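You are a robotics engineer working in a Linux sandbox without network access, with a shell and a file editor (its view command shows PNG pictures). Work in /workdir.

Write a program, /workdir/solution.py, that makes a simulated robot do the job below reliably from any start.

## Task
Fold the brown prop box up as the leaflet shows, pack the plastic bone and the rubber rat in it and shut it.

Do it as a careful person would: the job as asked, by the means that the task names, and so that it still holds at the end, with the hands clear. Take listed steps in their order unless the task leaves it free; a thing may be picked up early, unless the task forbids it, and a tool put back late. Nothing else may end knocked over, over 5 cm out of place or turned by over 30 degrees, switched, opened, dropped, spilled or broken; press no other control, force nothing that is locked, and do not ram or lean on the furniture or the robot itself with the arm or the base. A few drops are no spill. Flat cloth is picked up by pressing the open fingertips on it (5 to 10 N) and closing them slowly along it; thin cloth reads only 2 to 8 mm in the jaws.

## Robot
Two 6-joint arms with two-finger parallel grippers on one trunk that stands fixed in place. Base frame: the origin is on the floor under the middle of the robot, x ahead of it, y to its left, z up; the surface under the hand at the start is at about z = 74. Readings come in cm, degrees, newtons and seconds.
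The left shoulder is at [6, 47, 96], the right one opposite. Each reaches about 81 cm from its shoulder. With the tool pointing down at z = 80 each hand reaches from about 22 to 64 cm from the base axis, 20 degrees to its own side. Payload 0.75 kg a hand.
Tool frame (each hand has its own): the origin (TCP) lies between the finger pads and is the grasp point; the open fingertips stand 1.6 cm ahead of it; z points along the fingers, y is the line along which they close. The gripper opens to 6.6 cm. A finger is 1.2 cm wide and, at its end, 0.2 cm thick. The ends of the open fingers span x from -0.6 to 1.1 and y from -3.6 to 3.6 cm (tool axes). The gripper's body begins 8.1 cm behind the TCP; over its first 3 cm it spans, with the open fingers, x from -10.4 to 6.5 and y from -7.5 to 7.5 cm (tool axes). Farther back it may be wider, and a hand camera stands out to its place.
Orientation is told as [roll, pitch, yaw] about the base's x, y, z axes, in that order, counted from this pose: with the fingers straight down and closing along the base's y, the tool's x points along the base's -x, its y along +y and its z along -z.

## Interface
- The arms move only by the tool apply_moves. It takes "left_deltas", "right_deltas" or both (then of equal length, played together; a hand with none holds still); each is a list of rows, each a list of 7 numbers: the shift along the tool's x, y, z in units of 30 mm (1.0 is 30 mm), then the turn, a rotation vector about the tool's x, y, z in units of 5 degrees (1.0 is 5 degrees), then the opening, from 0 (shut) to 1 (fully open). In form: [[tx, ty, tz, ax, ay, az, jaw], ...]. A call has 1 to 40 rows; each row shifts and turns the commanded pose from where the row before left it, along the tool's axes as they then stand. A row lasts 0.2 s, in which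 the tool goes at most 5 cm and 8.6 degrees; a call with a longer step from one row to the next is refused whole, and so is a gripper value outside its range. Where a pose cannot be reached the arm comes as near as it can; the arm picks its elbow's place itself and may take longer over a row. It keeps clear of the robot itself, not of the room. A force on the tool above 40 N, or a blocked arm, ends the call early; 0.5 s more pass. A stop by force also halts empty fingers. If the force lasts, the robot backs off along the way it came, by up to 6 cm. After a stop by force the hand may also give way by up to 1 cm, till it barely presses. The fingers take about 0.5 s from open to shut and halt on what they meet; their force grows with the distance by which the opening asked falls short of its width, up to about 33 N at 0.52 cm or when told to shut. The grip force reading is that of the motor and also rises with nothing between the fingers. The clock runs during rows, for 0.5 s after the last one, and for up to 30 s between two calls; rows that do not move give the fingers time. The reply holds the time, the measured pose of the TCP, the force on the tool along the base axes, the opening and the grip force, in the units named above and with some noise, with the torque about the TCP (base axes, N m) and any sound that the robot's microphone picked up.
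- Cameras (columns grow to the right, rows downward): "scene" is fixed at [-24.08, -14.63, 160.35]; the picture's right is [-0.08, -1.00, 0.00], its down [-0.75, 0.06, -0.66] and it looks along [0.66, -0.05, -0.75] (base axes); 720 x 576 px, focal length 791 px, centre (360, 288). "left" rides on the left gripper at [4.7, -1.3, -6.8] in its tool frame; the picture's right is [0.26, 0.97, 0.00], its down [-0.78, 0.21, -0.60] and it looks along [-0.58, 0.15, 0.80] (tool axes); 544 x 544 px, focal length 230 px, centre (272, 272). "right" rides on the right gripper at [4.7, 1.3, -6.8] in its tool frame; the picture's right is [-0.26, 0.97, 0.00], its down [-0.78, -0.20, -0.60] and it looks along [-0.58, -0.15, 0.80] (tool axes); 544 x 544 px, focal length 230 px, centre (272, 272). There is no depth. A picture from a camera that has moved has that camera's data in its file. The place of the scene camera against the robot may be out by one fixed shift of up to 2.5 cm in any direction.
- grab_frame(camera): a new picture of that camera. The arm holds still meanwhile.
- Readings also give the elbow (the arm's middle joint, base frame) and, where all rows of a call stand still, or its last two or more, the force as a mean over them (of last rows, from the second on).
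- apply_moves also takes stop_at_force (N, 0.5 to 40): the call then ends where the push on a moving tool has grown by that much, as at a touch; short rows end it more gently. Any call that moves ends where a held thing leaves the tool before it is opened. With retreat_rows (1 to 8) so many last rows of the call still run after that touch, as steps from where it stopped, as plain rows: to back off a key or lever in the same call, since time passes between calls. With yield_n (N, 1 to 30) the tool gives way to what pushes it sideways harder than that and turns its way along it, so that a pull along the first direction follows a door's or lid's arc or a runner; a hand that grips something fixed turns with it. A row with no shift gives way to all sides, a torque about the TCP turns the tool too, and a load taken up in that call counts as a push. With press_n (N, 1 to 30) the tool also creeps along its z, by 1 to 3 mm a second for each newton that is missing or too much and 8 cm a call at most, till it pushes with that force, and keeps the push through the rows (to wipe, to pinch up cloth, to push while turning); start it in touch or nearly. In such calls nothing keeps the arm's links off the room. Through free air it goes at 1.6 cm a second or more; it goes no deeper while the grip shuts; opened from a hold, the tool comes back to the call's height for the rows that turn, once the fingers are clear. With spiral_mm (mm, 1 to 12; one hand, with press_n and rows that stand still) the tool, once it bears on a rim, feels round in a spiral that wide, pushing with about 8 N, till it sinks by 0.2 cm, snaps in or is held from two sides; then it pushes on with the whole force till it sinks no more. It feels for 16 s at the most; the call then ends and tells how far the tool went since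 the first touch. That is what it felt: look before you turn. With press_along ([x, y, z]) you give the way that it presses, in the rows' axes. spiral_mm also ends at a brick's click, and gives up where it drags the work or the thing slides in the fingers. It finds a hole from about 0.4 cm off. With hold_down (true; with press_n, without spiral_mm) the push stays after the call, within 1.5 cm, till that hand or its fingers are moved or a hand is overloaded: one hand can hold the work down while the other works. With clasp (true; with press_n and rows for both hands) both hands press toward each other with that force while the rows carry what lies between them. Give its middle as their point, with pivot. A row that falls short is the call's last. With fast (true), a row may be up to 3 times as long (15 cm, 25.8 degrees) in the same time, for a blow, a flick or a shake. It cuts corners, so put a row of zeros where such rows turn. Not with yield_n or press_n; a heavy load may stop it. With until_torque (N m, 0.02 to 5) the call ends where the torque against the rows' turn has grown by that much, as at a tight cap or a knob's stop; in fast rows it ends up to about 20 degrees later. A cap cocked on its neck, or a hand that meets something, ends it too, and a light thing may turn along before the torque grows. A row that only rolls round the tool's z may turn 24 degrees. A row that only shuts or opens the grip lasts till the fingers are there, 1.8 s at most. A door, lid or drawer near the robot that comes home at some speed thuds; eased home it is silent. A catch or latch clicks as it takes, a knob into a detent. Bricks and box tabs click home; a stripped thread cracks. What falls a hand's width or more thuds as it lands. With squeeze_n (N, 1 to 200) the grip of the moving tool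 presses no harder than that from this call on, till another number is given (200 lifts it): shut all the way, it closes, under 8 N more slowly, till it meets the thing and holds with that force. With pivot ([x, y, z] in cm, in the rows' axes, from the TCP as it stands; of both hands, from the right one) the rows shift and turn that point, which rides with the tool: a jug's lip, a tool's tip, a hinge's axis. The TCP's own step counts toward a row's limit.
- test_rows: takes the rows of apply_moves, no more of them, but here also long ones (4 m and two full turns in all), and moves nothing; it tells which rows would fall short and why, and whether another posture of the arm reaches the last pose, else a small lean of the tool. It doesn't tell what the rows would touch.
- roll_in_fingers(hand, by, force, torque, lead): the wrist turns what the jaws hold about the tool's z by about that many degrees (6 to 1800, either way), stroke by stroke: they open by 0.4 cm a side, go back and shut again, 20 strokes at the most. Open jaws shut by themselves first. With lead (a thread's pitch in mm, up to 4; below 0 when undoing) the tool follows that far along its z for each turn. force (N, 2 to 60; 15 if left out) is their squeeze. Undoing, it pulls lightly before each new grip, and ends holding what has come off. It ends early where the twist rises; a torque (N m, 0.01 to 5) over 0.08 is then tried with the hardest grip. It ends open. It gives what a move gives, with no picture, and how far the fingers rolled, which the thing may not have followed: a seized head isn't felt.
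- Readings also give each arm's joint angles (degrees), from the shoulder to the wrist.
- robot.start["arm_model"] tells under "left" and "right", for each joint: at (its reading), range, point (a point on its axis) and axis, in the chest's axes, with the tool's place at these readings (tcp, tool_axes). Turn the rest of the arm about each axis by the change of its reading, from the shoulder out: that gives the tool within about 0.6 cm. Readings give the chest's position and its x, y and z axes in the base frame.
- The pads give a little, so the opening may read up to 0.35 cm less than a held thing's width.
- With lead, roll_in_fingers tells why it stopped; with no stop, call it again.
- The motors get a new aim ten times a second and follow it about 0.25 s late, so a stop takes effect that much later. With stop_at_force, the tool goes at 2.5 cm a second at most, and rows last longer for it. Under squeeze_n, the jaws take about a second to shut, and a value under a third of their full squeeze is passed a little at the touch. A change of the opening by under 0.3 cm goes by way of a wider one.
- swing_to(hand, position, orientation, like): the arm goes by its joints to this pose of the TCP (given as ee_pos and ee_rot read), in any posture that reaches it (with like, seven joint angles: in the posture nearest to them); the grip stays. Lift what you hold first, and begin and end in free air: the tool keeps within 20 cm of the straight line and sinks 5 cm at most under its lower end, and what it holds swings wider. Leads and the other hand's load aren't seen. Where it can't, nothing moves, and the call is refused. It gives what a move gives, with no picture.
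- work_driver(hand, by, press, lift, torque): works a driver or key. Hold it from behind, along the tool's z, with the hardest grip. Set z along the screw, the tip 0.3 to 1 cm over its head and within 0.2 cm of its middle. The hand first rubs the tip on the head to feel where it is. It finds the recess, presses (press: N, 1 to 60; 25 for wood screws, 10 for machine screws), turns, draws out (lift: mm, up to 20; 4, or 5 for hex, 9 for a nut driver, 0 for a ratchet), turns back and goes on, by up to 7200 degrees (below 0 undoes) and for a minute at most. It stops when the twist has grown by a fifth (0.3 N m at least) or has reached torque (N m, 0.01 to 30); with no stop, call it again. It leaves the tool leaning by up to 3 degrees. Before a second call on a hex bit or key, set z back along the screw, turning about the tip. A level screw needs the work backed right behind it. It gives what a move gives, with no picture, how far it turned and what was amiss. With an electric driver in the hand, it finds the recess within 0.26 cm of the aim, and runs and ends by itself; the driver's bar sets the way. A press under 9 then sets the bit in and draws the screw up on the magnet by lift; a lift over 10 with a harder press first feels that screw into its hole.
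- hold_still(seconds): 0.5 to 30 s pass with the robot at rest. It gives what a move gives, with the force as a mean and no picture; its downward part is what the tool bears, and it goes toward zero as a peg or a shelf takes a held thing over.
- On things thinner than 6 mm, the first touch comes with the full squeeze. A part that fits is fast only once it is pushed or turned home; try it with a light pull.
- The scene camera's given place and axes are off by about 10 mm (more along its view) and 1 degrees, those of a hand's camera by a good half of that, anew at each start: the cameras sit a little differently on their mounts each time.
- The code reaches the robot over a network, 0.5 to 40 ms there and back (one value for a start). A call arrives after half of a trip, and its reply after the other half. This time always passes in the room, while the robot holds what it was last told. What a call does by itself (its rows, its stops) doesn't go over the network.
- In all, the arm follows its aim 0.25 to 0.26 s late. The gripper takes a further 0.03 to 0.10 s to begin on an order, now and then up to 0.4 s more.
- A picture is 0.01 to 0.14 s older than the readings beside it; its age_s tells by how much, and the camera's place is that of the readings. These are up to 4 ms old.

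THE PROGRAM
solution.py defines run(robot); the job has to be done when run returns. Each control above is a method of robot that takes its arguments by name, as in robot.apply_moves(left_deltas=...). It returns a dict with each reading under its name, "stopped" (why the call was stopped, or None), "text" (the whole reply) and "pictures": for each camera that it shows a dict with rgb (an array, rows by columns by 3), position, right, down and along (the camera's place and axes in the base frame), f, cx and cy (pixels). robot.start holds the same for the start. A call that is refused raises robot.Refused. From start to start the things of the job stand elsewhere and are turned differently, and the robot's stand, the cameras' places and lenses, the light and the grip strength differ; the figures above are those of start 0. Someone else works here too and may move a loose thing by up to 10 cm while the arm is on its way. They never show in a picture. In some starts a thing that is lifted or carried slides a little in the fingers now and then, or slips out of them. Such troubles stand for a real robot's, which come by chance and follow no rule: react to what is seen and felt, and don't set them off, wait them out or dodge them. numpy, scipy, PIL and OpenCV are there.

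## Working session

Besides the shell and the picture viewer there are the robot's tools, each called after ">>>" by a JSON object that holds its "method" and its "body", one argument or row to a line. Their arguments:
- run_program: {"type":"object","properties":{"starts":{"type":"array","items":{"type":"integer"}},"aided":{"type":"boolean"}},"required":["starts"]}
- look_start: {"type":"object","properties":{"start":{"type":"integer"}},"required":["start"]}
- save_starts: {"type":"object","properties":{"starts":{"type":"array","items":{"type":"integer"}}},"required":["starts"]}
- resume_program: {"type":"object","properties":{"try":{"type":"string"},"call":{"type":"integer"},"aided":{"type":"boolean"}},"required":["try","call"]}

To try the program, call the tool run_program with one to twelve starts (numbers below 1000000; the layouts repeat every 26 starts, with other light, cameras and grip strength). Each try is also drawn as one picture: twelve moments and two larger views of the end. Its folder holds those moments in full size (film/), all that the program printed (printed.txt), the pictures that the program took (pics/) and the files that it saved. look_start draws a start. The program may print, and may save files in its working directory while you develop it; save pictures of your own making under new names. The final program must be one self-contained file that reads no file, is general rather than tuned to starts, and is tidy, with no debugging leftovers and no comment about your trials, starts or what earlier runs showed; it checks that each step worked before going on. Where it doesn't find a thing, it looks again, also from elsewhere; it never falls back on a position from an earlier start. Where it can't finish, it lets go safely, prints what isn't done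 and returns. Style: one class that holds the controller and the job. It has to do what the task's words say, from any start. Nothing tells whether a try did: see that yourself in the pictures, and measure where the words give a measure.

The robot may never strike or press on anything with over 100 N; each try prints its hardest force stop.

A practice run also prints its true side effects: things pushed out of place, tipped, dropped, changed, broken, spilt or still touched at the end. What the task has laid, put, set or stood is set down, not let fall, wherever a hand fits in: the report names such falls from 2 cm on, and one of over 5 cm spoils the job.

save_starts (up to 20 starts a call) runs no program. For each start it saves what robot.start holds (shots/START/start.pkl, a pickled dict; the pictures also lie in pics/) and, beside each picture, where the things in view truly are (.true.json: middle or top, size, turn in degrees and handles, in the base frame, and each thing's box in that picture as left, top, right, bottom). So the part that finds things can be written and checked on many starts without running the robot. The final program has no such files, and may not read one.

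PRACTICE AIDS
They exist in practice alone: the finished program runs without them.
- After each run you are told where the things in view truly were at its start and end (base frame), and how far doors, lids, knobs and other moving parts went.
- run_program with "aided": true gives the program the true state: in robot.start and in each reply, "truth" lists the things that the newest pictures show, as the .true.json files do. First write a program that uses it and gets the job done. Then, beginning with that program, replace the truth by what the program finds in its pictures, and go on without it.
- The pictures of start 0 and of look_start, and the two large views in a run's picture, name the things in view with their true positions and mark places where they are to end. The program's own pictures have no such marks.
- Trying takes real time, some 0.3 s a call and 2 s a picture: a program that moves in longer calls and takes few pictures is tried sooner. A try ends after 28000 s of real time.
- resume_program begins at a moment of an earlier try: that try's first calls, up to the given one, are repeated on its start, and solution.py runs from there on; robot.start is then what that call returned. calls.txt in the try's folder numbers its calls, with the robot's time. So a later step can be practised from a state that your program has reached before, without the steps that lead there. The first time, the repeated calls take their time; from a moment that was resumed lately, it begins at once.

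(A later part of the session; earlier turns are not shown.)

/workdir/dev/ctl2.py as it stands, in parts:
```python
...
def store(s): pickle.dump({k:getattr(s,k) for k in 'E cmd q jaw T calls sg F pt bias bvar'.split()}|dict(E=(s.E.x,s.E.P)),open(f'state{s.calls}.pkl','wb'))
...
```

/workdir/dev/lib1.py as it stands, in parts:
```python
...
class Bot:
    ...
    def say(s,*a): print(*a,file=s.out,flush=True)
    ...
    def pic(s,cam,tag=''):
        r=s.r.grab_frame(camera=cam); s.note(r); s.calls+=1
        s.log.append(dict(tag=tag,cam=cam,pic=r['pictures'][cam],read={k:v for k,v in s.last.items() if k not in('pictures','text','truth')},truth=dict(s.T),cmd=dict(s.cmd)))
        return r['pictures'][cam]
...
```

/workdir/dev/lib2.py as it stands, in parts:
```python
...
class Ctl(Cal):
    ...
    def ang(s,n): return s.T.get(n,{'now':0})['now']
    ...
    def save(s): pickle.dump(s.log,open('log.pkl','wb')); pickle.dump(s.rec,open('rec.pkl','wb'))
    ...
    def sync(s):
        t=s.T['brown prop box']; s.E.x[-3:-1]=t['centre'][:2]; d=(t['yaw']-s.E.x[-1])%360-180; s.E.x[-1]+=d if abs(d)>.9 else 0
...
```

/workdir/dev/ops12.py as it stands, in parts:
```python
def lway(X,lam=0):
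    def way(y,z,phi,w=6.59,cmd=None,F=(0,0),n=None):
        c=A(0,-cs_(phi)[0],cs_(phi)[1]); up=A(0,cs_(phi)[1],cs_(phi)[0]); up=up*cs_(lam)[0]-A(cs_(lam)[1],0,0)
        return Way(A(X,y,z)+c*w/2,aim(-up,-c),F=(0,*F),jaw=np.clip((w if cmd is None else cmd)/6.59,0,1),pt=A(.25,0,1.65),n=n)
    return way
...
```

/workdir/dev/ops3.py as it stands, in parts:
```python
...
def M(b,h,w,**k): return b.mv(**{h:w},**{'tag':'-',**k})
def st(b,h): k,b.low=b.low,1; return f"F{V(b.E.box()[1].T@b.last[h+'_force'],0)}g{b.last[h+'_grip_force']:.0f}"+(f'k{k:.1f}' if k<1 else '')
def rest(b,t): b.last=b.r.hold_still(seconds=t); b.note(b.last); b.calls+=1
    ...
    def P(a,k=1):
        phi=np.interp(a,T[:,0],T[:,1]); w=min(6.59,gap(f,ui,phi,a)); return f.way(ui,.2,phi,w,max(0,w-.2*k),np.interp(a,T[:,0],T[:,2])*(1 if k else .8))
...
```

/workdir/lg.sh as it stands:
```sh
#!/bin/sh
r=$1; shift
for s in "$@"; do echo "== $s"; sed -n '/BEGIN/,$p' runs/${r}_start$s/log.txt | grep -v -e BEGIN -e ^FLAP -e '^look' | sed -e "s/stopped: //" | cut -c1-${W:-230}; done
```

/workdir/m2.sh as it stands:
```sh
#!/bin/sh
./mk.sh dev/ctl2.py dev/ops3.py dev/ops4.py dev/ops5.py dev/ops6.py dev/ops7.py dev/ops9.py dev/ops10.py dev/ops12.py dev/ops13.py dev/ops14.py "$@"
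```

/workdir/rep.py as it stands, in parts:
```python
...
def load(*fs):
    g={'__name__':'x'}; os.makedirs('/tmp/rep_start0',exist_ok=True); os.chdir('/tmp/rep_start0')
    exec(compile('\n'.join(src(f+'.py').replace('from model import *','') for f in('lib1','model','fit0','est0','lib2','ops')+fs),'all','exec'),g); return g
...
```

>>> {"method": "resume_program", "body": {
  "try": "045_start15",
  "call": 348,
  "aided": true
}}

```text
start 15: the program ran to its end; ended at 1074 s after 23 calls; force stops 0; side effects: prop box is still touched; picture: runs/047_start15/film.png
truly, at the start (base frame, cm): brown prop box middle [40.5, -20.6, 74.1], turned 171.0 degrees; plastic bone middle [35.2, 7.5, 75.2], turned -18.0 degrees; brown prop box inside top [40.4, -20.7, 74.3], turned 171.0 degrees; rubber rat middle [54.8, 8.9, 75.3], turned -136.0 degrees; brown prop box right side middle [30.0, -18.8, 74.1], turned to 0.0 degrees (shut 90.0, open 0.0); brown prop box right front ear middle [31.8, -7.7, 74.1], turned to -0.0 degrees (shut 90.0, open 0.0); brown prop box front wall middle [42.3, -9.6, 74.1], turned to -0.0 degrees (shut 90.0, open 0.0); brown prop box wall top middle [42.7, -6.8, 74.1], turned to -0.0 degrees (shut 90.0, open 0.0); brown prop box right back ear middle [28.2, -29.8, 74.1], turned to 0.0 degrees (shut 90.0, open 0.0); brown prop box inner wall middle [43.2, -4.1, 74.1], turned to 0.0 degrees (shut 90.0, open 0.0); brown prop box back wall middle [38.6, -31.5, 74.1], turned to -0.0 degrees (shut 90.0, open 0.0); brown prop box left side middle [50.9, -22.3, 74.1], turned to 0.0 degrees (shut 90.0, open 0.0); brown prop box left front ear middle [52.8, -11.2, 74.1], turned to -0.0 degrees (shut 90.0, open 0.0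); brown prop box left back ear middle [49.1, -33.2, 74.1], turned to 0.0 degrees (shut 90.0, open 0.0); brown prop box right lid wing middle [27.4, -40.8, 74.1], turned to 0.0 degrees (shut 90.0, open 0.0); brown prop box lid middle [36.9, -42.0, 74.1], turned to 0.0 degrees (shut 90.0, open 0.0)
truly, at the end (base frame, cm): brown prop box middle [38.5, -10.0, 74.1], turned -169.0 degrees; plastic bone middle [54.9, -14.5, 75.2], turned -91.0 degrees; brown prop box inside top [38.5, -10.1, 74.3], turned -169.0 degrees; rubber rat middle [54.8, 8.9, 75.3], turned -136.0 degrees; brown prop box front wall middle [36.9, -1.4, 76.6], turned to 89.8 degrees (shut 90.0, open 0.0); brown prop box inner wall middle [37.0, -2.2, 76.9], turned to 108.5 degrees (shut 90.0, open 0.0); brown prop box wall top middle [36.9, -1.8, 79.2], turned to 69.7 degrees (shut 90.0, open 0.0); brown prop box back wall middle [40.6, -20.9, 74.1], turned to 0.2 degrees (shut 90.0, open 0.0); brown prop box left back ear middle [45.5, -17.7, 76.6], turned to 77.7 degrees (shut 90.0, open 0.0); brown prop box right back ear middle [34.8, -19.8, 76.6], turned to 76.6 degrees (shut 90.0, open 0.0); brown prop box left side middle [46.5, -8.4, 76.6], turned to 90.5 degrees (shut 90.0, open 0.0); brown prop box right side middle [30.5, -11.5, 76.6], turned to 90.2 degrees (shut 90.0, open 0.0); brown prop box lid middle [42.5, -31.3, 74.2], turned to -0.2 degrees (shut 90.0, open 0.0); brown prop box left lid wing middle [52.0, -29.8, 74.2], turned to 0.2 degrees (shut 90.0, open 0.0); brown prop box right lid wing middle [33.2, -33.4, 74.2], turned to 0.3 degrees (shut 90.0, open 0.0); brown prop box lid flap middle [44.4, -41.3, 74.2], turned to 0.2 degrees (shut 90.0, open 0.0)
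truly, parts that move: brown prop box right side turns from 90 (shut) to 0 (open) degrees: 0 at the start, 0 to 90.5 on the way, 90.2 at the end; brown prop box right front ear turns from 90 (shut) to 0 (open) degrees: -0 at the start, -0 to 100.6 on the way, 89.6 at the end; brown prop box front wall turns from 90 (shut) to 0 (open) degrees: -0 at the start, -0 to 90 on the way, 89.8 at the end; brown prop box wall top turns from 90 (shut) to 0 (open) degrees: -0 at the start, -0 to 98.1 on the way, 69.7 at the end; brown prop box right back ear turns from 90 (shut) to 0 (open) degrees: 0 at the start, 0 to 76.6 on the way, 76.6 at the end; brown prop box inner wall turns from 90 (shut) to 0 (open) degrees: 0 at the start, 0 to 109.7 on the way, 108.5 at the end; brown prop box back wall turns from 90 (shut) to 0 (open) degrees: -0 at the start, -0 to 0.5 on the way, 0.2 at the end; brown prop box left side turns from 90 (shut) to 0 (open) degrees: 0 at the start, 0 to 91.4 on the way, 90.5 at the end
```

```bash
cd /workdir && W=170 ./lg.sh 047 15
```

```text
== 15
#349 u6 l (-0.4,7.1,3.6) e(-0.4,-0.1,0.0) F(-6,15,8) w4.3 | rs=90 rfe=101 fw=88 wt=91 rbe=77 iw=8 ls=90 lfe=103 lbe=78 B(0.0,0.0)1 
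    F(-6,15,8)g1 87.8 90.7 8.1 90.5 90.2 102.7 100.6
#351 u7 l (-0.5,6.9,2.5) e(-0.5,-0.1,-0.1) F(-6,17,7) w3.8 | rfe=90 wt=98 iw=24 lfe=92 B(0.0,0.0)1 
    F(-6,17,7)g1 89.4 98.1 24.2 91.4 90.5 92.1 90.3
#355 u8 l (-0.4,7.0,1.6) e(-0.4,-0.1,0.1) F(3,-9,3) w3.5 | iw=42 B(0.0,0.0)1 [stop 4 ng left the tool; the commanded pose is now the measured one]rehold25
    F(3,-9,3)g2k0.9 89.4 97.3 41.7 91.3 90.5 89.6 89.6
#357 down l (-0.5,7.2,-0.1) e(-0.5,0.0,-0.3) F(-1,1,10) w3.4 | iw=55 B(0.0,0.0)1 
    F(-1,1,10)g1k1.0 89.3 97.4 54.7 91.3 90.5 89.6 89.6
#359 w2.4 l (-0.6,7.7,-0.1) e(-0.6,0.1,-0.3) F(1,-11,-4) w2.6 | iw=64 B(0.1,0.3)1 
    F(1,-11,-4)g7 88.7 95.8 63.6 91.2 90.5 89.6 89.6
#361 w1.6 l (-0.5,8.1,0.0) e(-0.5,-0.2,-0.2) F(7,-31,-3) w1.7 | wt=76 iw=94 B(0.1,0.3)0 
    F(7,-31,-3)g8 88.9 75.8 94.1 90.7 90.3 89.6 89.6
#363 w0.8 l (-0.5,8.5,0.0) e(-0.5,-0.1,-0.2) F(7,-30,-5) w1.0 | wt=70 iw=110 B(0.2,0.3)0 
    F(7,-30,-5)g9 90.0 70.4 109.7 90.6 90.2 89.6 89.6
#365 w0 l (-0.4,8.5,0.1) e(-0.4,-0.1,-0.1) F(-4,1,-6) w0.9 |  B(0.2,0.4)0 
    F(-4,1,-6)g33 89.9 70.6 109.6 90.6 90.2 89.6 89.6
#367 w0 l (-0.4,8.6,0.0) e(-0.4,-0.1,-0.1) F(8,-31,-1) w0.9 |  B(0.2,0.5)0 
    F(8,-31,-1)g33 89.9 70.9 109.3 90.6 90.2 89.6 89.6
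#369 open l (0.2,9.0,1.1) e(0.2,0.2,0.2) F(-2,-1,-7) w2.6 |  B(0.1,0.6)0 
    F(-2,-1,-7)g0 89.8 69.7 108.5 90.5 90.2 89.6 89.6
rs=90 rfe=90 fw=90 wt=70 rbe=77 iw=108 ls=90 lfe=90 lbe=78 B(0.1,0.6)0
```

```bash
cd /workdir && grep -il click runs/047_start15/*.txt; grep -i -m3 "sound\|click" runs/047_start15/log.txt runs/047_start15/printed.txt; ls runs/047_start15/*.pkl; ls start0/pics; cat dev/ops3.py | head -30; python - <<'E'
import cv2,glob,numpy as np
f=sorted(glob.glob('/workdir/shots/15/pics/*.png'));print(f)
f=sorted(glob.glob('/workdir/runs/047_start15/pics/*left.png'))
s=cv2.imread(sorted(glob.glob('/workdir/runs/047_start15/pics/*scene.png'))[-1])
cv2.imwrite('/workdir/v/a.png',np.hstack([cv2.imread(f[-1]),cv2.resize(s[80:352,400:700],(600,544),interpolation=cv2.INTER_CUBIC)]))
E
```

```text
runs/047_start15/log.pkl
runs/047_start15/rec.pkl
runs/047_start15/state356.pkl
runs/047_start15/state368.pkl
runs/047_start15/state371.pkl
000_left.json
000_left.png
000_right.json
000_right.png
000_scene.json
000_scene.png
def cs_(a): a=np.radians(a); return A(np.cos(a),np.sin(a))
def M(b,h,w,**k): return b.mv(**{h:w},**{'tag':'-',**k})
def st(b,h): k,b.low=b.low,1; return f"F{V(b.E.box()[1].T@b.last[h+'_force'],0)}g{b.last[h+'_grip_force']:.0f}"+(f'k{k:.1f}' if k<1 else '')
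def rest(b,t): b.last=b.r.hold_still(seconds=t); b.note(b.last); b.calls+=1
def gap(f,ui,phi,al,L=None):
    """opening at which the outer finger touches the panel"""
    c=cs_(phi); up=cs_(phi+90); P=np.linspace(0,L or f.L,50)[:,None]*cs_(al)+.15*cs_(al-90)-[ui,.1]
    ok=P@up>min(0,(P@up).max()-.01); return (P[ok]@(c-.06*up)).max()
def over(f,ui,z=9,W=6.59):
    f.b.sync(); f.b.swing(**{f.h:f.way(ui,z,0,W)},tag='-'); f.b.pic(f.h); f.b.sync()
def seat(f,ui,al,W,F):
    M(f.b,f.h,[f.way(ui,f.L*cs_(al)[1]+1.5,1,W),f.way(ui,1.2,1,W)]); M(f.b,f.h,[f.way(ui,.2,1,W,F=3,n=3),f.way(ui,.2,0 if al>12 else -2.3,W,F=F,n=4)])
def lift(f,name,ui=-.8,sq=10,F=20,top=42,turn=3.5,goal=27,to=130,hold=0,tries=5):
    """friction strokes, then the jaws close on the panel"""
    b,h=f.b,f.h; out=f'lift {name}'
    for k in range(tries):
        b.sync(); al=b.ang(name); p0=0 if al>12 else -2.3; w0=f.width(ui,p0,al); W=min(6.59,w0+.9); c=w0-1.6
        seat(f,ui,al,W,F)
        M(b,h,[f.way(ui,.2,p0,w0,w0,F,n=3),f.way(ui,.2,p0,w0,c,F,n=1),f.way(ui,.2,p0,w0,c,F,n=5)],squeeze_n=sq,step=9); w1=b.wd(h)
        M(b,h,[f.way(ui,.2,p0+3,w0,c,F,n=3),f.way(ui,.2,top,w0-.3,c,F*.8)],turn=turn); a=b.ang(name); w=b.wd(h)
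        out+=f' [{al:.0f} w{w1-w0:.1f},{w-w0:.1f} {a:.0f} d{b.shift()@f.u:.1f}{st(b,h)}]'
        if al>goal and a>top+22: break
        M(b,h,[f.way(ui,.2,top,w,F=F*.8,n=1),f.way(ui,.2,top,W,F=F*.8,n=4),f.way(ui,.2,top/2,W,F=F/2),f.way(ui,1.2,top/2,W,n=3),f.way(ui,4,0,W)],learn=0)
    else: b.say(out); return False
    As=np.linspace(a,to,10); P=lambda a,phi=top,k=1,F=F*.8:f.way(ui,.2,phi,max(.3,gap(f,ui,phi,a)),max(0,gap(f,ui,phi,a)-.3*k),F)
    M(b,h,[P(x) for x in As],squeeze_n=30,learn=0); out+=f' shut {b.ang(name):.0f} d{b.shift()@f.u:.1f}{st(b,h)}'
    if hold: rest(b,hold)
    r=.6*(b.ang(name)-14); W=gap(f,ui,0,r)+1.2
    M(b,h,[P(x,np.interp(x,[r,95,to],[0,5,top]),0) for x in np.linspace(to,r,12)]+[f.way(ui,.2,0,W,F=F/2,n=3)],learn=0); M(b,h,[f.way(ui,1,0,W,n=3),f.way(ui,7,0,W)])
    b.say(f'#{b.calls}',out,'->',b.angles()); return True
['/workdir/shots/15/pics/000_left.png', '/workdir/shots/15/pics/000_right.png', '/workdir/shots/15/pics/000_scene.png']
```

View /workdir/v/a.png

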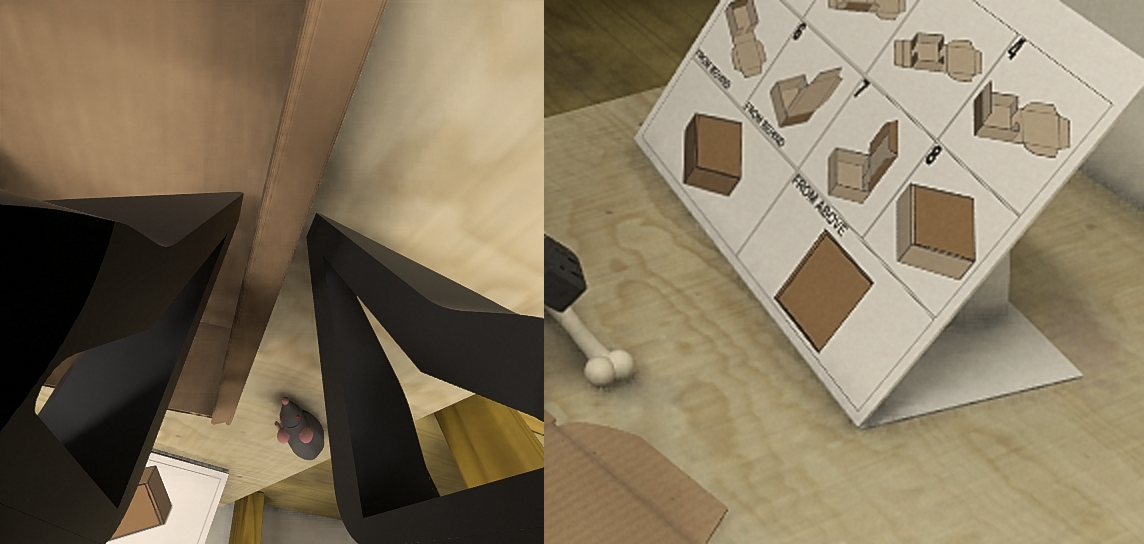

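```bash
cd /workdir && cat > dev/e28.py <<'E'
def run(robot):
    b=Ctl(robot); b.load('/workdir/runs/047_start15/state371.pkl'); b.say('BEGIN'); b.cap=43; h='left'; o=lway(0)
    def show(): b.pic(h); b.say('   ',st(b,h),*[b.ang(n) for n in('front wall','wall top','inner wall','left side','right side')])
    try:
        b.sync(); M(b,h,[o(9.6,2.2,4,2.6,n=3)],tag='up'); show()
        M(b,h,[o(8.85,2.2,4,1,.8,n=5),o(8.85,2.2,4,1,0,n=5)],tag='sq',squeeze_n=15,learn=0); show()
        for f in(8,16,24): M(b,h,o(8.85,2.1,4,1,0,F=(0,-f),n=5),tag=f'f{f}',learn=0); show()
        M(b,h,[o(8.85,2.1,4,1,0,n=3),o(9.6,2.2,4,2.6,n=4),o(9.6,7,6,2.6),o(8.3,7,8,0,n=4)],tag='out'); show()
        for f in(5,12,20,28): M(b,h,o(8.25,5.3,8,0,F=(0,-f),n=5),tag=f'p{f}',learn=0); show()
        M(b,h,[o(8.25,5.3,8,0,n=4),o(9,10,12,0)],tag='out'); show()
    except RuntimeError as e: b.say(e)
    b.pic('scene'); b.store(); b.save()
E
./m2.sh dev/ops16.py dev/e28.py
```

```text
(no output)
```

>>> {"method": "resume_program", "body": {
  "try": "047_start15",
  "call": 371,
  "aided": true
}}

```text
start 15: the program ran to its end; ended at 1099 s after 23 calls; force stops 0; side effects: prop box is still touched; picture: runs/048_start15/film.png
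truly, at the start (base frame, cm): brown prop box middle [40.5, -20.6, 74.1], turned 171.0 degrees; plastic bone middle [35.2, 7.5, 75.2], turned -18.0 degrees; brown prop box inside top [40.4, -20.7, 74.3], turned 171.0 degrees; rubber rat middle [54.8, 8.9, 75.3], turned -136.0 degrees; brown prop box right side middle [30.0, -18.8, 74.1], turned to 0.0 degrees (shut 90.0, open 0.0); brown prop box right front ear middle [31.8, -7.7, 74.1], turned to -0.0 degrees (shut 90.0, open 0.0); brown prop box front wall middle [42.3, -9.6, 74.1], turned to -0.0 degrees (shut 90.0, open 0.0); brown prop box wall top middle [42.7, -6.8, 74.1], turned to -0.0 degrees (shut 90.0, open 0.0); brown prop box right back ear middle [28.2, -29.8, 74.1], turned to 0.0 degrees (shut 90.0, open 0.0); brown prop box inner wall middle [43.2, -4.1, 74.1], turned to 0.0 degrees (shut 90.0, open 0.0); brown prop box back wall middle [38.6, -31.5, 74.1], turned to -0.0 degrees (shut 90.0, open 0.0); brown prop box left side middle [50.9, -22.3, 74.1], turned to 0.0 degrees (shut 90.0, open 0.0); brown prop box left front ear middle [52.8, -11.2, 74.1], turned to -0.0 degrees (shut 90.0, open 0.0); brown prop box left back ear middle [49.1, -33.2, 74.1], turned to 0.0 degrees (shut 90.0, open 0.0); brown prop box right lid wing middle [27.4, -40.8, 74.1], turned to 0.0 degrees (shut 90.0, open 0.0); brown prop box lid middle [36.9, -42.0, 74.1], turned to 0.0 degrees (shut 90.0, open 0.0)
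truly, at the end (base frame, cm): brown prop box middle [38.5, -10.0, 74.1], turned -169.0 degrees; plastic bone middle [54.9, -14.5, 75.2], turned -91.0 degrees; brown prop box inside top [38.5, -10.2, 74.3], turned -169.0 degrees; brown prop box wall top middle [36.9, -1.8, 79.2], turned to 69.7 degrees (shut 90.0, open 0.0); brown prop box back wall middle [40.6, -20.9, 74.1], turned to 0.2 degrees (shut 90.0, open 0.0); brown prop box left back ear middle [45.6, -17.7, 76.7], turned to 77.7 degrees (shut 90.0, open 0.0); brown prop box right back ear middle [34.7, -19.8, 76.6], turned to 76.6 degrees (shut 90.0, open 0.0); brown prop box inner wall middle [37.0, -2.2, 76.9], turned to 108.3 degrees (shut 90.0, open 0.0); brown prop box left side middle [46.6, -8.4, 76.6], turned to 88.4 degrees (shut 90.0, open 0.0); brown prop box front wall middle [36.9, -1.5, 76.6], turned to 89.7 degrees (shut 90.0, open 0.0); brown prop box right side middle [30.4, -11.5, 76.6], turned to 89.0 degrees (shut 90.0, open 0.0); brown prop box lid middle [42.6, -31.3, 74.2], turned to -0.2 degrees (shut 90.0, open 0.0); brown prop box left lid wing middle [52.0, -29.8, 74.2], turned to 0.2 degrees (shut 90.0, open 0.0); brown prop box right lid wing middle [33.2, -33.4, 74.2], turned to 0.3 degrees (shut 90.0, open 0.0); brown prop box lid flap middle [44.5, -41.3, 74.2], turned to 0.2 degrees (shut 90.0, open 0.0); leaflet middle [80.8, -13.3, 87.3], turned -99.0 degrees
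truly, parts that move: brown prop box right side turns from 90 (shut) to 0 (open) degrees: 0 at the start, 0 to 90.5 on the way, 89 at the end; brown prop box right front ear turns from 90 (shut) to 0 (open) degrees: -0 at the start, -0 to 100.6 on the way, 89.6 at the end; brown prop box front wall turns from 90 (shut) to 0 (open) degrees: -0 at the start, -0 to 90 on the way, 89.7 at the end; brown prop box wall top turns from 90 (shut) to 0 (open) degrees: -0 at the start, -0 to 98.1 on the way, 69.7 at the end; brown prop box right back ear turns from 90 (shut) to 0 (open) degrees: 0 at the start, 0 to 76.6 on the way, 76.6 at the end; brown prop box inner wall turns from 90 (shut) to 0 (open) degrees: 0 at the start, 0 to 109.7 on the way, 108.3 at the end; brown prop box back wall turns from 90 (shut) to 0 (open) degrees: -0 at the start, -0 to 0.5 on the way, 0.2 at the end; brown prop box left side turns from 90 (shut) to 0 (open) degrees: 0 at the start, 0 to 91.4 on the way, 88.4 at the end
```

```bash
cd /workdir && W=200 ./lg.sh 048 15
```

```text
== 15
#372 up l (0.1,8.4,2.6) e(0.1,0.1,0.3) F(-2,1,-7) w2.6 | rs=90 rfe=90 fw=90 wt=70 rbe=77 iw=108 ls=90 lfe=90 lbe=78 B(0.0,0.0)0 
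    F(-2,1,-7)g0 89.8 69.7 108.4 90.5 90.1
#374 sq l (0.3,8.2,2.5) e(0.3,-0.2,0.3) F(2,-2,7) w0.9 |  B(0.0,0.0)0 
    F(2,-2,7)g19 89.8 69.7 108.5 89.2 89.3
#376 f8 l (0.3,8.2,2.5) e(0.3,-0.2,0.4) F(2,-2,13) w0.9 |  B(0.0,0.0)0 
    F(2,-2,13)g18 89.8 69.7 108.6 89.2 89.3
#378 f16 l (0.3,8.2,2.5) e(0.3,-0.2,0.4) F(1,0,21) w0.9 |  B(0.0,0.0)0 
    F(1,0,21)g18 89.8 69.7 108.6 89.2 89.3
#380 f24 l (0.3,8.2,2.4) e(0.2,-0.1,0.3) F(-2,8,26) w0.9 |  B(0.0,0.0)0 
    F(-2,8,26)g18 89.8 69.7 108.7 89.1 89.3
#382 out l (0.1,8.3,7.2) e(0.1,0.0,0.2) F(11,-27,-4) w0.0 |  B(0.0,0.0)0 
    F(11,-27,-4)g12 89.8 69.6 108.8 89.1 89.3
#384 p5 l (-0.1,8.7,4.8) e(-0.1,0.4,-0.5) F(-5,8,9) w0.0 |  B(0.0,0.0)0 
    F(-5,8,9)g12 89.8 69.6 108.7 89.1 89.2
#386 p12 l (0.2,8.5,5.1) e(0.2,0.3,-0.2) F(-6,15,-1) w0.0 |  B(0.0,0.0)0 
    F(-6,15,-1)g12 89.8 69.6 108.6 88.5 89.1
#388 p20 l (0.2,8.5,5.0) e(0.2,0.2,-0.3) F(7,-16,8) w0.0 |  B(0.0,0.0)0 
    F(7,-16,8)g12 89.7 69.7 108.5 88.4 89.1
#390 p28 l (0.2,8.5,4.9) e(0.2,0.3,-0.4) F(9,-20,15) w0.0 |  B(0.0,0.0)0 
    F(9,-20,15)g12 89.7 69.8 108.3 88.4 89.0
#392 out l (0.2,9.0,9.9) e(0.2,0.0,-0.1) F(9,-24,-3) w0.0 |  B(0.0,0.0)0 
    F(9,-24,-3)g11 89.7 69.7 108.3 88.4 89.0
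```

```bash
cd /workdir && python - <<'E'
import cv2,glob,json,numpy as np
# rectify hand pictures of the flat blank near the front hinge
import pickle
fs=sorted(glob.glob('runs/020_start15/pics/*right.png'))[:9]; print(len(fs))
j=json.load(open(fs[0].replace('.png','.json'))); print(j)
out=[]
a=np.radians(-9); F=np.array([[np.cos(a),-np.sin(a),0],[np.sin(a),np.cos(a),0],[0,0,1]]); o=np.array([40.45,-20.65,74.3])
X,Y=np.meshgrid(np.arange(-10,10,.04),np.arange(12,4,-.04))
for f in fs[:6]:
    j=json.load(open(f.replace('.png','.json'))); P=np.stack([X,Y,0*X],-1)@F.T+o-j['position']
    z=P@j['along']; u=P@j['right']/z*j['f']+j['cx']-.5; v=P@j['down']/z*j['f']+j['cy']-.5
    out.append(cv2.remap(cv2.imread(f),u.astype('f4'),v.astype('f4'),cv2.INTER_CUBIC))
cv2.imwrite('v/a.png',np.vstack([np.hstack(out[i:i+2]) for i in(0,2,4)]))
E
```

```text
9
{'position': [27.12, -14.37, 111.02], 'right': [0.2551, 0.9669, -0.012], 'down': [0.7811, -0.1988, 0.5919], 'along': [0.5699, -0.1603, -0.806], 'f': 230.1, 'cx': 272.0, 'cy': 272.0, 'age_s': 0.024}
```

View /workdir/v/a.png

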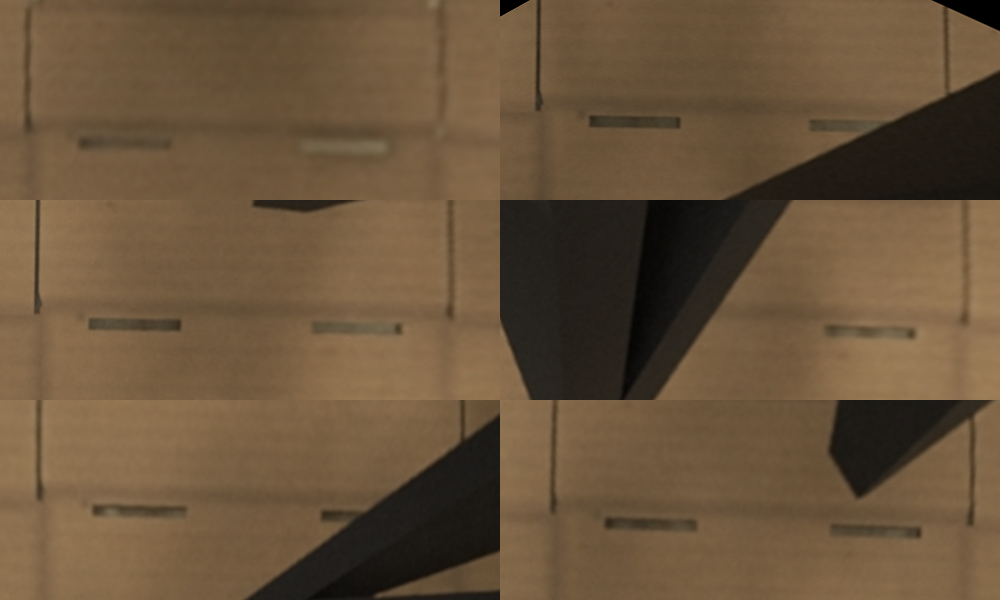

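```bash
cd /workdir && cat > dev/e28.py <<'E'
def run(robot):
    b=Ctl(robot); b.load('/workdir/runs/047_start15/state371.pkl'); b.say('BEGIN'); b.cap=43; h='left'; o=lway(0)
    def show(): b.pic(h); b.say('   ',st(b,h),*[b.ang(n) for n in('front wall','wall top','inner wall','left side','right side')])
    try:
        b.sync(); M(b,h,[o(9.6,.9,1,2.6,n=3)],tag='up'); show()
        for sq,fs in((10,(8,16)),(33,(15,28))):
            M(b,h,[o(8.85,.9,1,1,.8,n=5),o(8.85,.9,1,1,0,n=5)],tag='sq',squeeze_n=sq,learn=0); rest(b,3); show()
            for f in fs: M(b,h,o(8.85,.7,1,1,0,F=(0,-f),n=5),tag=f'f{f}',learn=0); show()
        M(b,h,[o(8.85,.9,1,1,0,n=3),o(9.6,1,2,2.6,n=4),o(9.6,7,6,2.6)],tag='out'); show()
    except RuntimeError as e: b.say(e)
    b.pic('scene'); b.store(); b.save()
E
./m2.sh dev/ops16.py dev/e28.py
```

```text
(no output)
```

>>> {"method": "resume_program", "body": {
  "try": "047_start15",
  "call": 371,
  "aided": true
}}

```text
start 15: the program ran to its end; ended at 1101 s after 19 calls; force stops 0; side effects: prop box is still touched; picture: runs/049_start15/film.png
truly, at the start (base frame, cm): brown prop box middle [40.5, -20.6, 74.1], turned 171.0 degrees; plastic bone middle [35.2, 7.5, 75.2], turned -18.0 degrees; brown prop box inside top [40.4, -20.7, 74.3], turned 171.0 degrees; rubber rat middle [54.8, 8.9, 75.3], turned -136.0 degrees; brown prop box right side middle [30.0, -18.8, 74.1], turned to 0.0 degrees (shut 90.0, open 0.0); brown prop box right front ear middle [31.8, -7.7, 74.1], turned to -0.0 degrees (shut 90.0, open 0.0); brown prop box front wall middle [42.3, -9.6, 74.1], turned to -0.0 degrees (shut 90.0, open 0.0); brown prop box wall top middle [42.7, -6.8, 74.1], turned to -0.0 degrees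 (shut 90.0, open 0.0); brown prop box right back ear middle [28.2, -29.8, 74.1], turned to 0.0 degrees (shut 90.0, open 0.0); brown prop box inner wall middle [43.2, -4.1, 74.1], turned to 0.0 degrees (shut 90.0, open 0.0); brown prop box back wall middle [38.6, -31.5, 74.1], turned to -0.0 degrees (shut 90.0, open 0.0); brown prop box left side middle [50.9, -22.3, 74.1], turned to 0.0 degrees (shut 90.0, open 0.0); brown prop box left front ear middle [52.8, -11.2, 74.1], turned to -0.0 degrees (shut 90.0, open 0.0); brown prop box left back ear middle [49.1, -33.2, 74.1], turned to 0.0 degrees (shut 90.0, open 0.0); brown prop box right lid wing middle [27.4, -40.8, 74.1], turned to 0.0 degrees (shut 90.0, open 0.0); brown prop box lid middle [36.9, -42.0, 74.1], turned to 0.0 degrees (shut 90.0, open 0.0)
truly, at the end (base frame, cm): brown prop box middle [38.5, -10.0, 74.1], turned -169.0 degrees; plastic bone middle [54.9, -14.5, 75.2], turned -91.0 degrees; brown prop box inside top [38.5, -10.2, 74.3], turned -169.0 degrees; rubber rat middle [54.8, 8.9, 75.3], turned -136.0 degrees; brown prop box wall top middle [36.9, -1.8, 79.1], turned to 80.4 degrees (shut 90.0, open 0.0); brown prop box inner wall middle [37.0, -2.2, 76.7], turned to 98.7 degrees (shut 90.0, open 0.0); brown prop box front wall middle [36.9, -1.5, 76.6], turned to 89.5 degrees (shut 90.0, open 0.0); brown prop box back wall middle [40.6, -20.9, 74.1], turned to 0.2 degrees (shut 90.0, open 0.0); brown prop box left back ear middle [45.5, -17.7, 76.6], turned to 77.7 degrees (shut 90.0, open 0.0); brown prop box right back ear middle [34.8, -19.8, 76.6], turned to 76.6 degrees (shut 90.0, open 0.0); brown prop box left side middle [46.5, -8.5, 76.6], turned to 90.4 degrees (shut 90.0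, open 0.0); brown prop box right side middle [30.5, -11.5, 76.6], turned to 90.0 degrees (shut 90.0, open 0.0); brown prop box lid middle [42.5, -31.3, 74.2], turned to -0.2 degrees (shut 90.0, open 0.0); brown prop box left lid wing middle [52.0, -29.9, 74.2], turned to 0.2 degrees (shut 90.0, open 0.0); brown prop box right lid wing middle [33.2, -33.5, 74.2], turned to 0.3 degrees (shut 90.0, open 0.0); brown prop box lid flap middle [44.4, -41.3, 74.2], turned to 0.2 degrees (shut 90.0, open 0.0)
truly, parts that move: brown prop box right side turns from 90 (shut) to 0 (open) degrees: 0 at the start, 0 to 90.2 on the way, 90 at the end; brown prop box right front ear turns from 90 (shut) to 0 (open) degrees: -0 at the start, -0 to -0 on the way, -0 at the end; brown prop box front wall turns from 90 (shut) to 0 (open) degrees: -0 at the start, -0 to 89.9 on the way, 89.5 at the end; brown prop box wall top turns from 90 (shut) to 0 (open) degrees: -0 at the start, -0 to 80.5 on the way, 80.4 at the end; brown prop box right back ear turns from 90 (shut) to 0 (open) degrees: 0 at the start, 0 to 76.6 on the way, 76.6 at the end; brown prop box inner wall turns from 90 (shut) to 0 (open) degrees: 0 at the start, 0 to 109.4 on the way, 98.7 at the end; brown prop box back wall turns from 90 (shut) to 0 (open) degrees: -0 at the start, -0 to 0.4 on the way, 0.2 at the end; brown prop box left side turns from 90 (shut) to 0 (open) degrees: 0 at the start, 0 to 90.5 on the way, 90.4 at the end
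```

```bash
cd /workdir && W=200 ./lg.sh 049 15
```

```text
== 15
#372 up l (0.2,8.6,0.8) e(0.2,0.3,-0.1) F(-10,25,4) w2.6 | rs=90 rfe=90 fw=90 wt=70 rbe=77 iw=108 ls=90 lfe=90 lbe=78 B(0.0,0.0)0 
    F(-10,25,4)g0 89.8 69.7 108.4 90.5 90.1
#374 sq l (0.1,8.2,1.3) e(0.1,-0.1,0.4) F(7,-16,-4) w1.0 |  B(0.0,0.0)0 
    F(1,-1,-3)g21 89.9 70.7 109.4 90.4 90.1
#377 f8 l (0.2,8.2,1.3) e(0.2,-0.1,0.5) F(-2,4,17) w0.8 |  B(0.0,0.0)0 
    F(-2,4,17)g21 89.9 71.2 109.0 90.4 90.1
#379 f16 l (0.2,8.2,1.2) e(0.2,-0.1,0.5) F(-8,21,20) w0.8 | wt=74 B(0.0,0.0)0 
    F(-8,21,20)g21k0.8 89.8 73.9 106.4 90.4 90.1
#381 sq l (0.1,8.2,1.3) e(0.1,-0.1,0.4) F(10,-22,-7) w0.8 |  B(0.0,0.0)0 
    F(7,-17,-7)g25k0.9 89.8 73.9 106.3 90.4 90.0
#384 f15 l (0.2,8.2,1.2) e(0.2,-0.1,0.5) F(-9,23,21) w0.8 | iw=106 B(0.0,0.0)0 
    F(-9,23,21)g24k0.9 89.8 74.8 105.5 90.4 90.0
#386 f28 l (0.2,8.2,1.2) e(0.2,-0.1,0.4) F(-8,23,27) w0.8 | wt=80 iw=100 B(0.0,0.0)0 heard: click, click
    F(-8,23,27)g24k0.7 89.6 80.5 99.9 90.4 90.0
#388 out l (0.1,8.5,7.3) e(0.1,0.2,0.1) F(10,-25,-5) w2.7 |  B(0.0,0.0)0 
    F(10,-25,-5)g0k0.8 89.5 80.4 98.7 90.4 90.0
```

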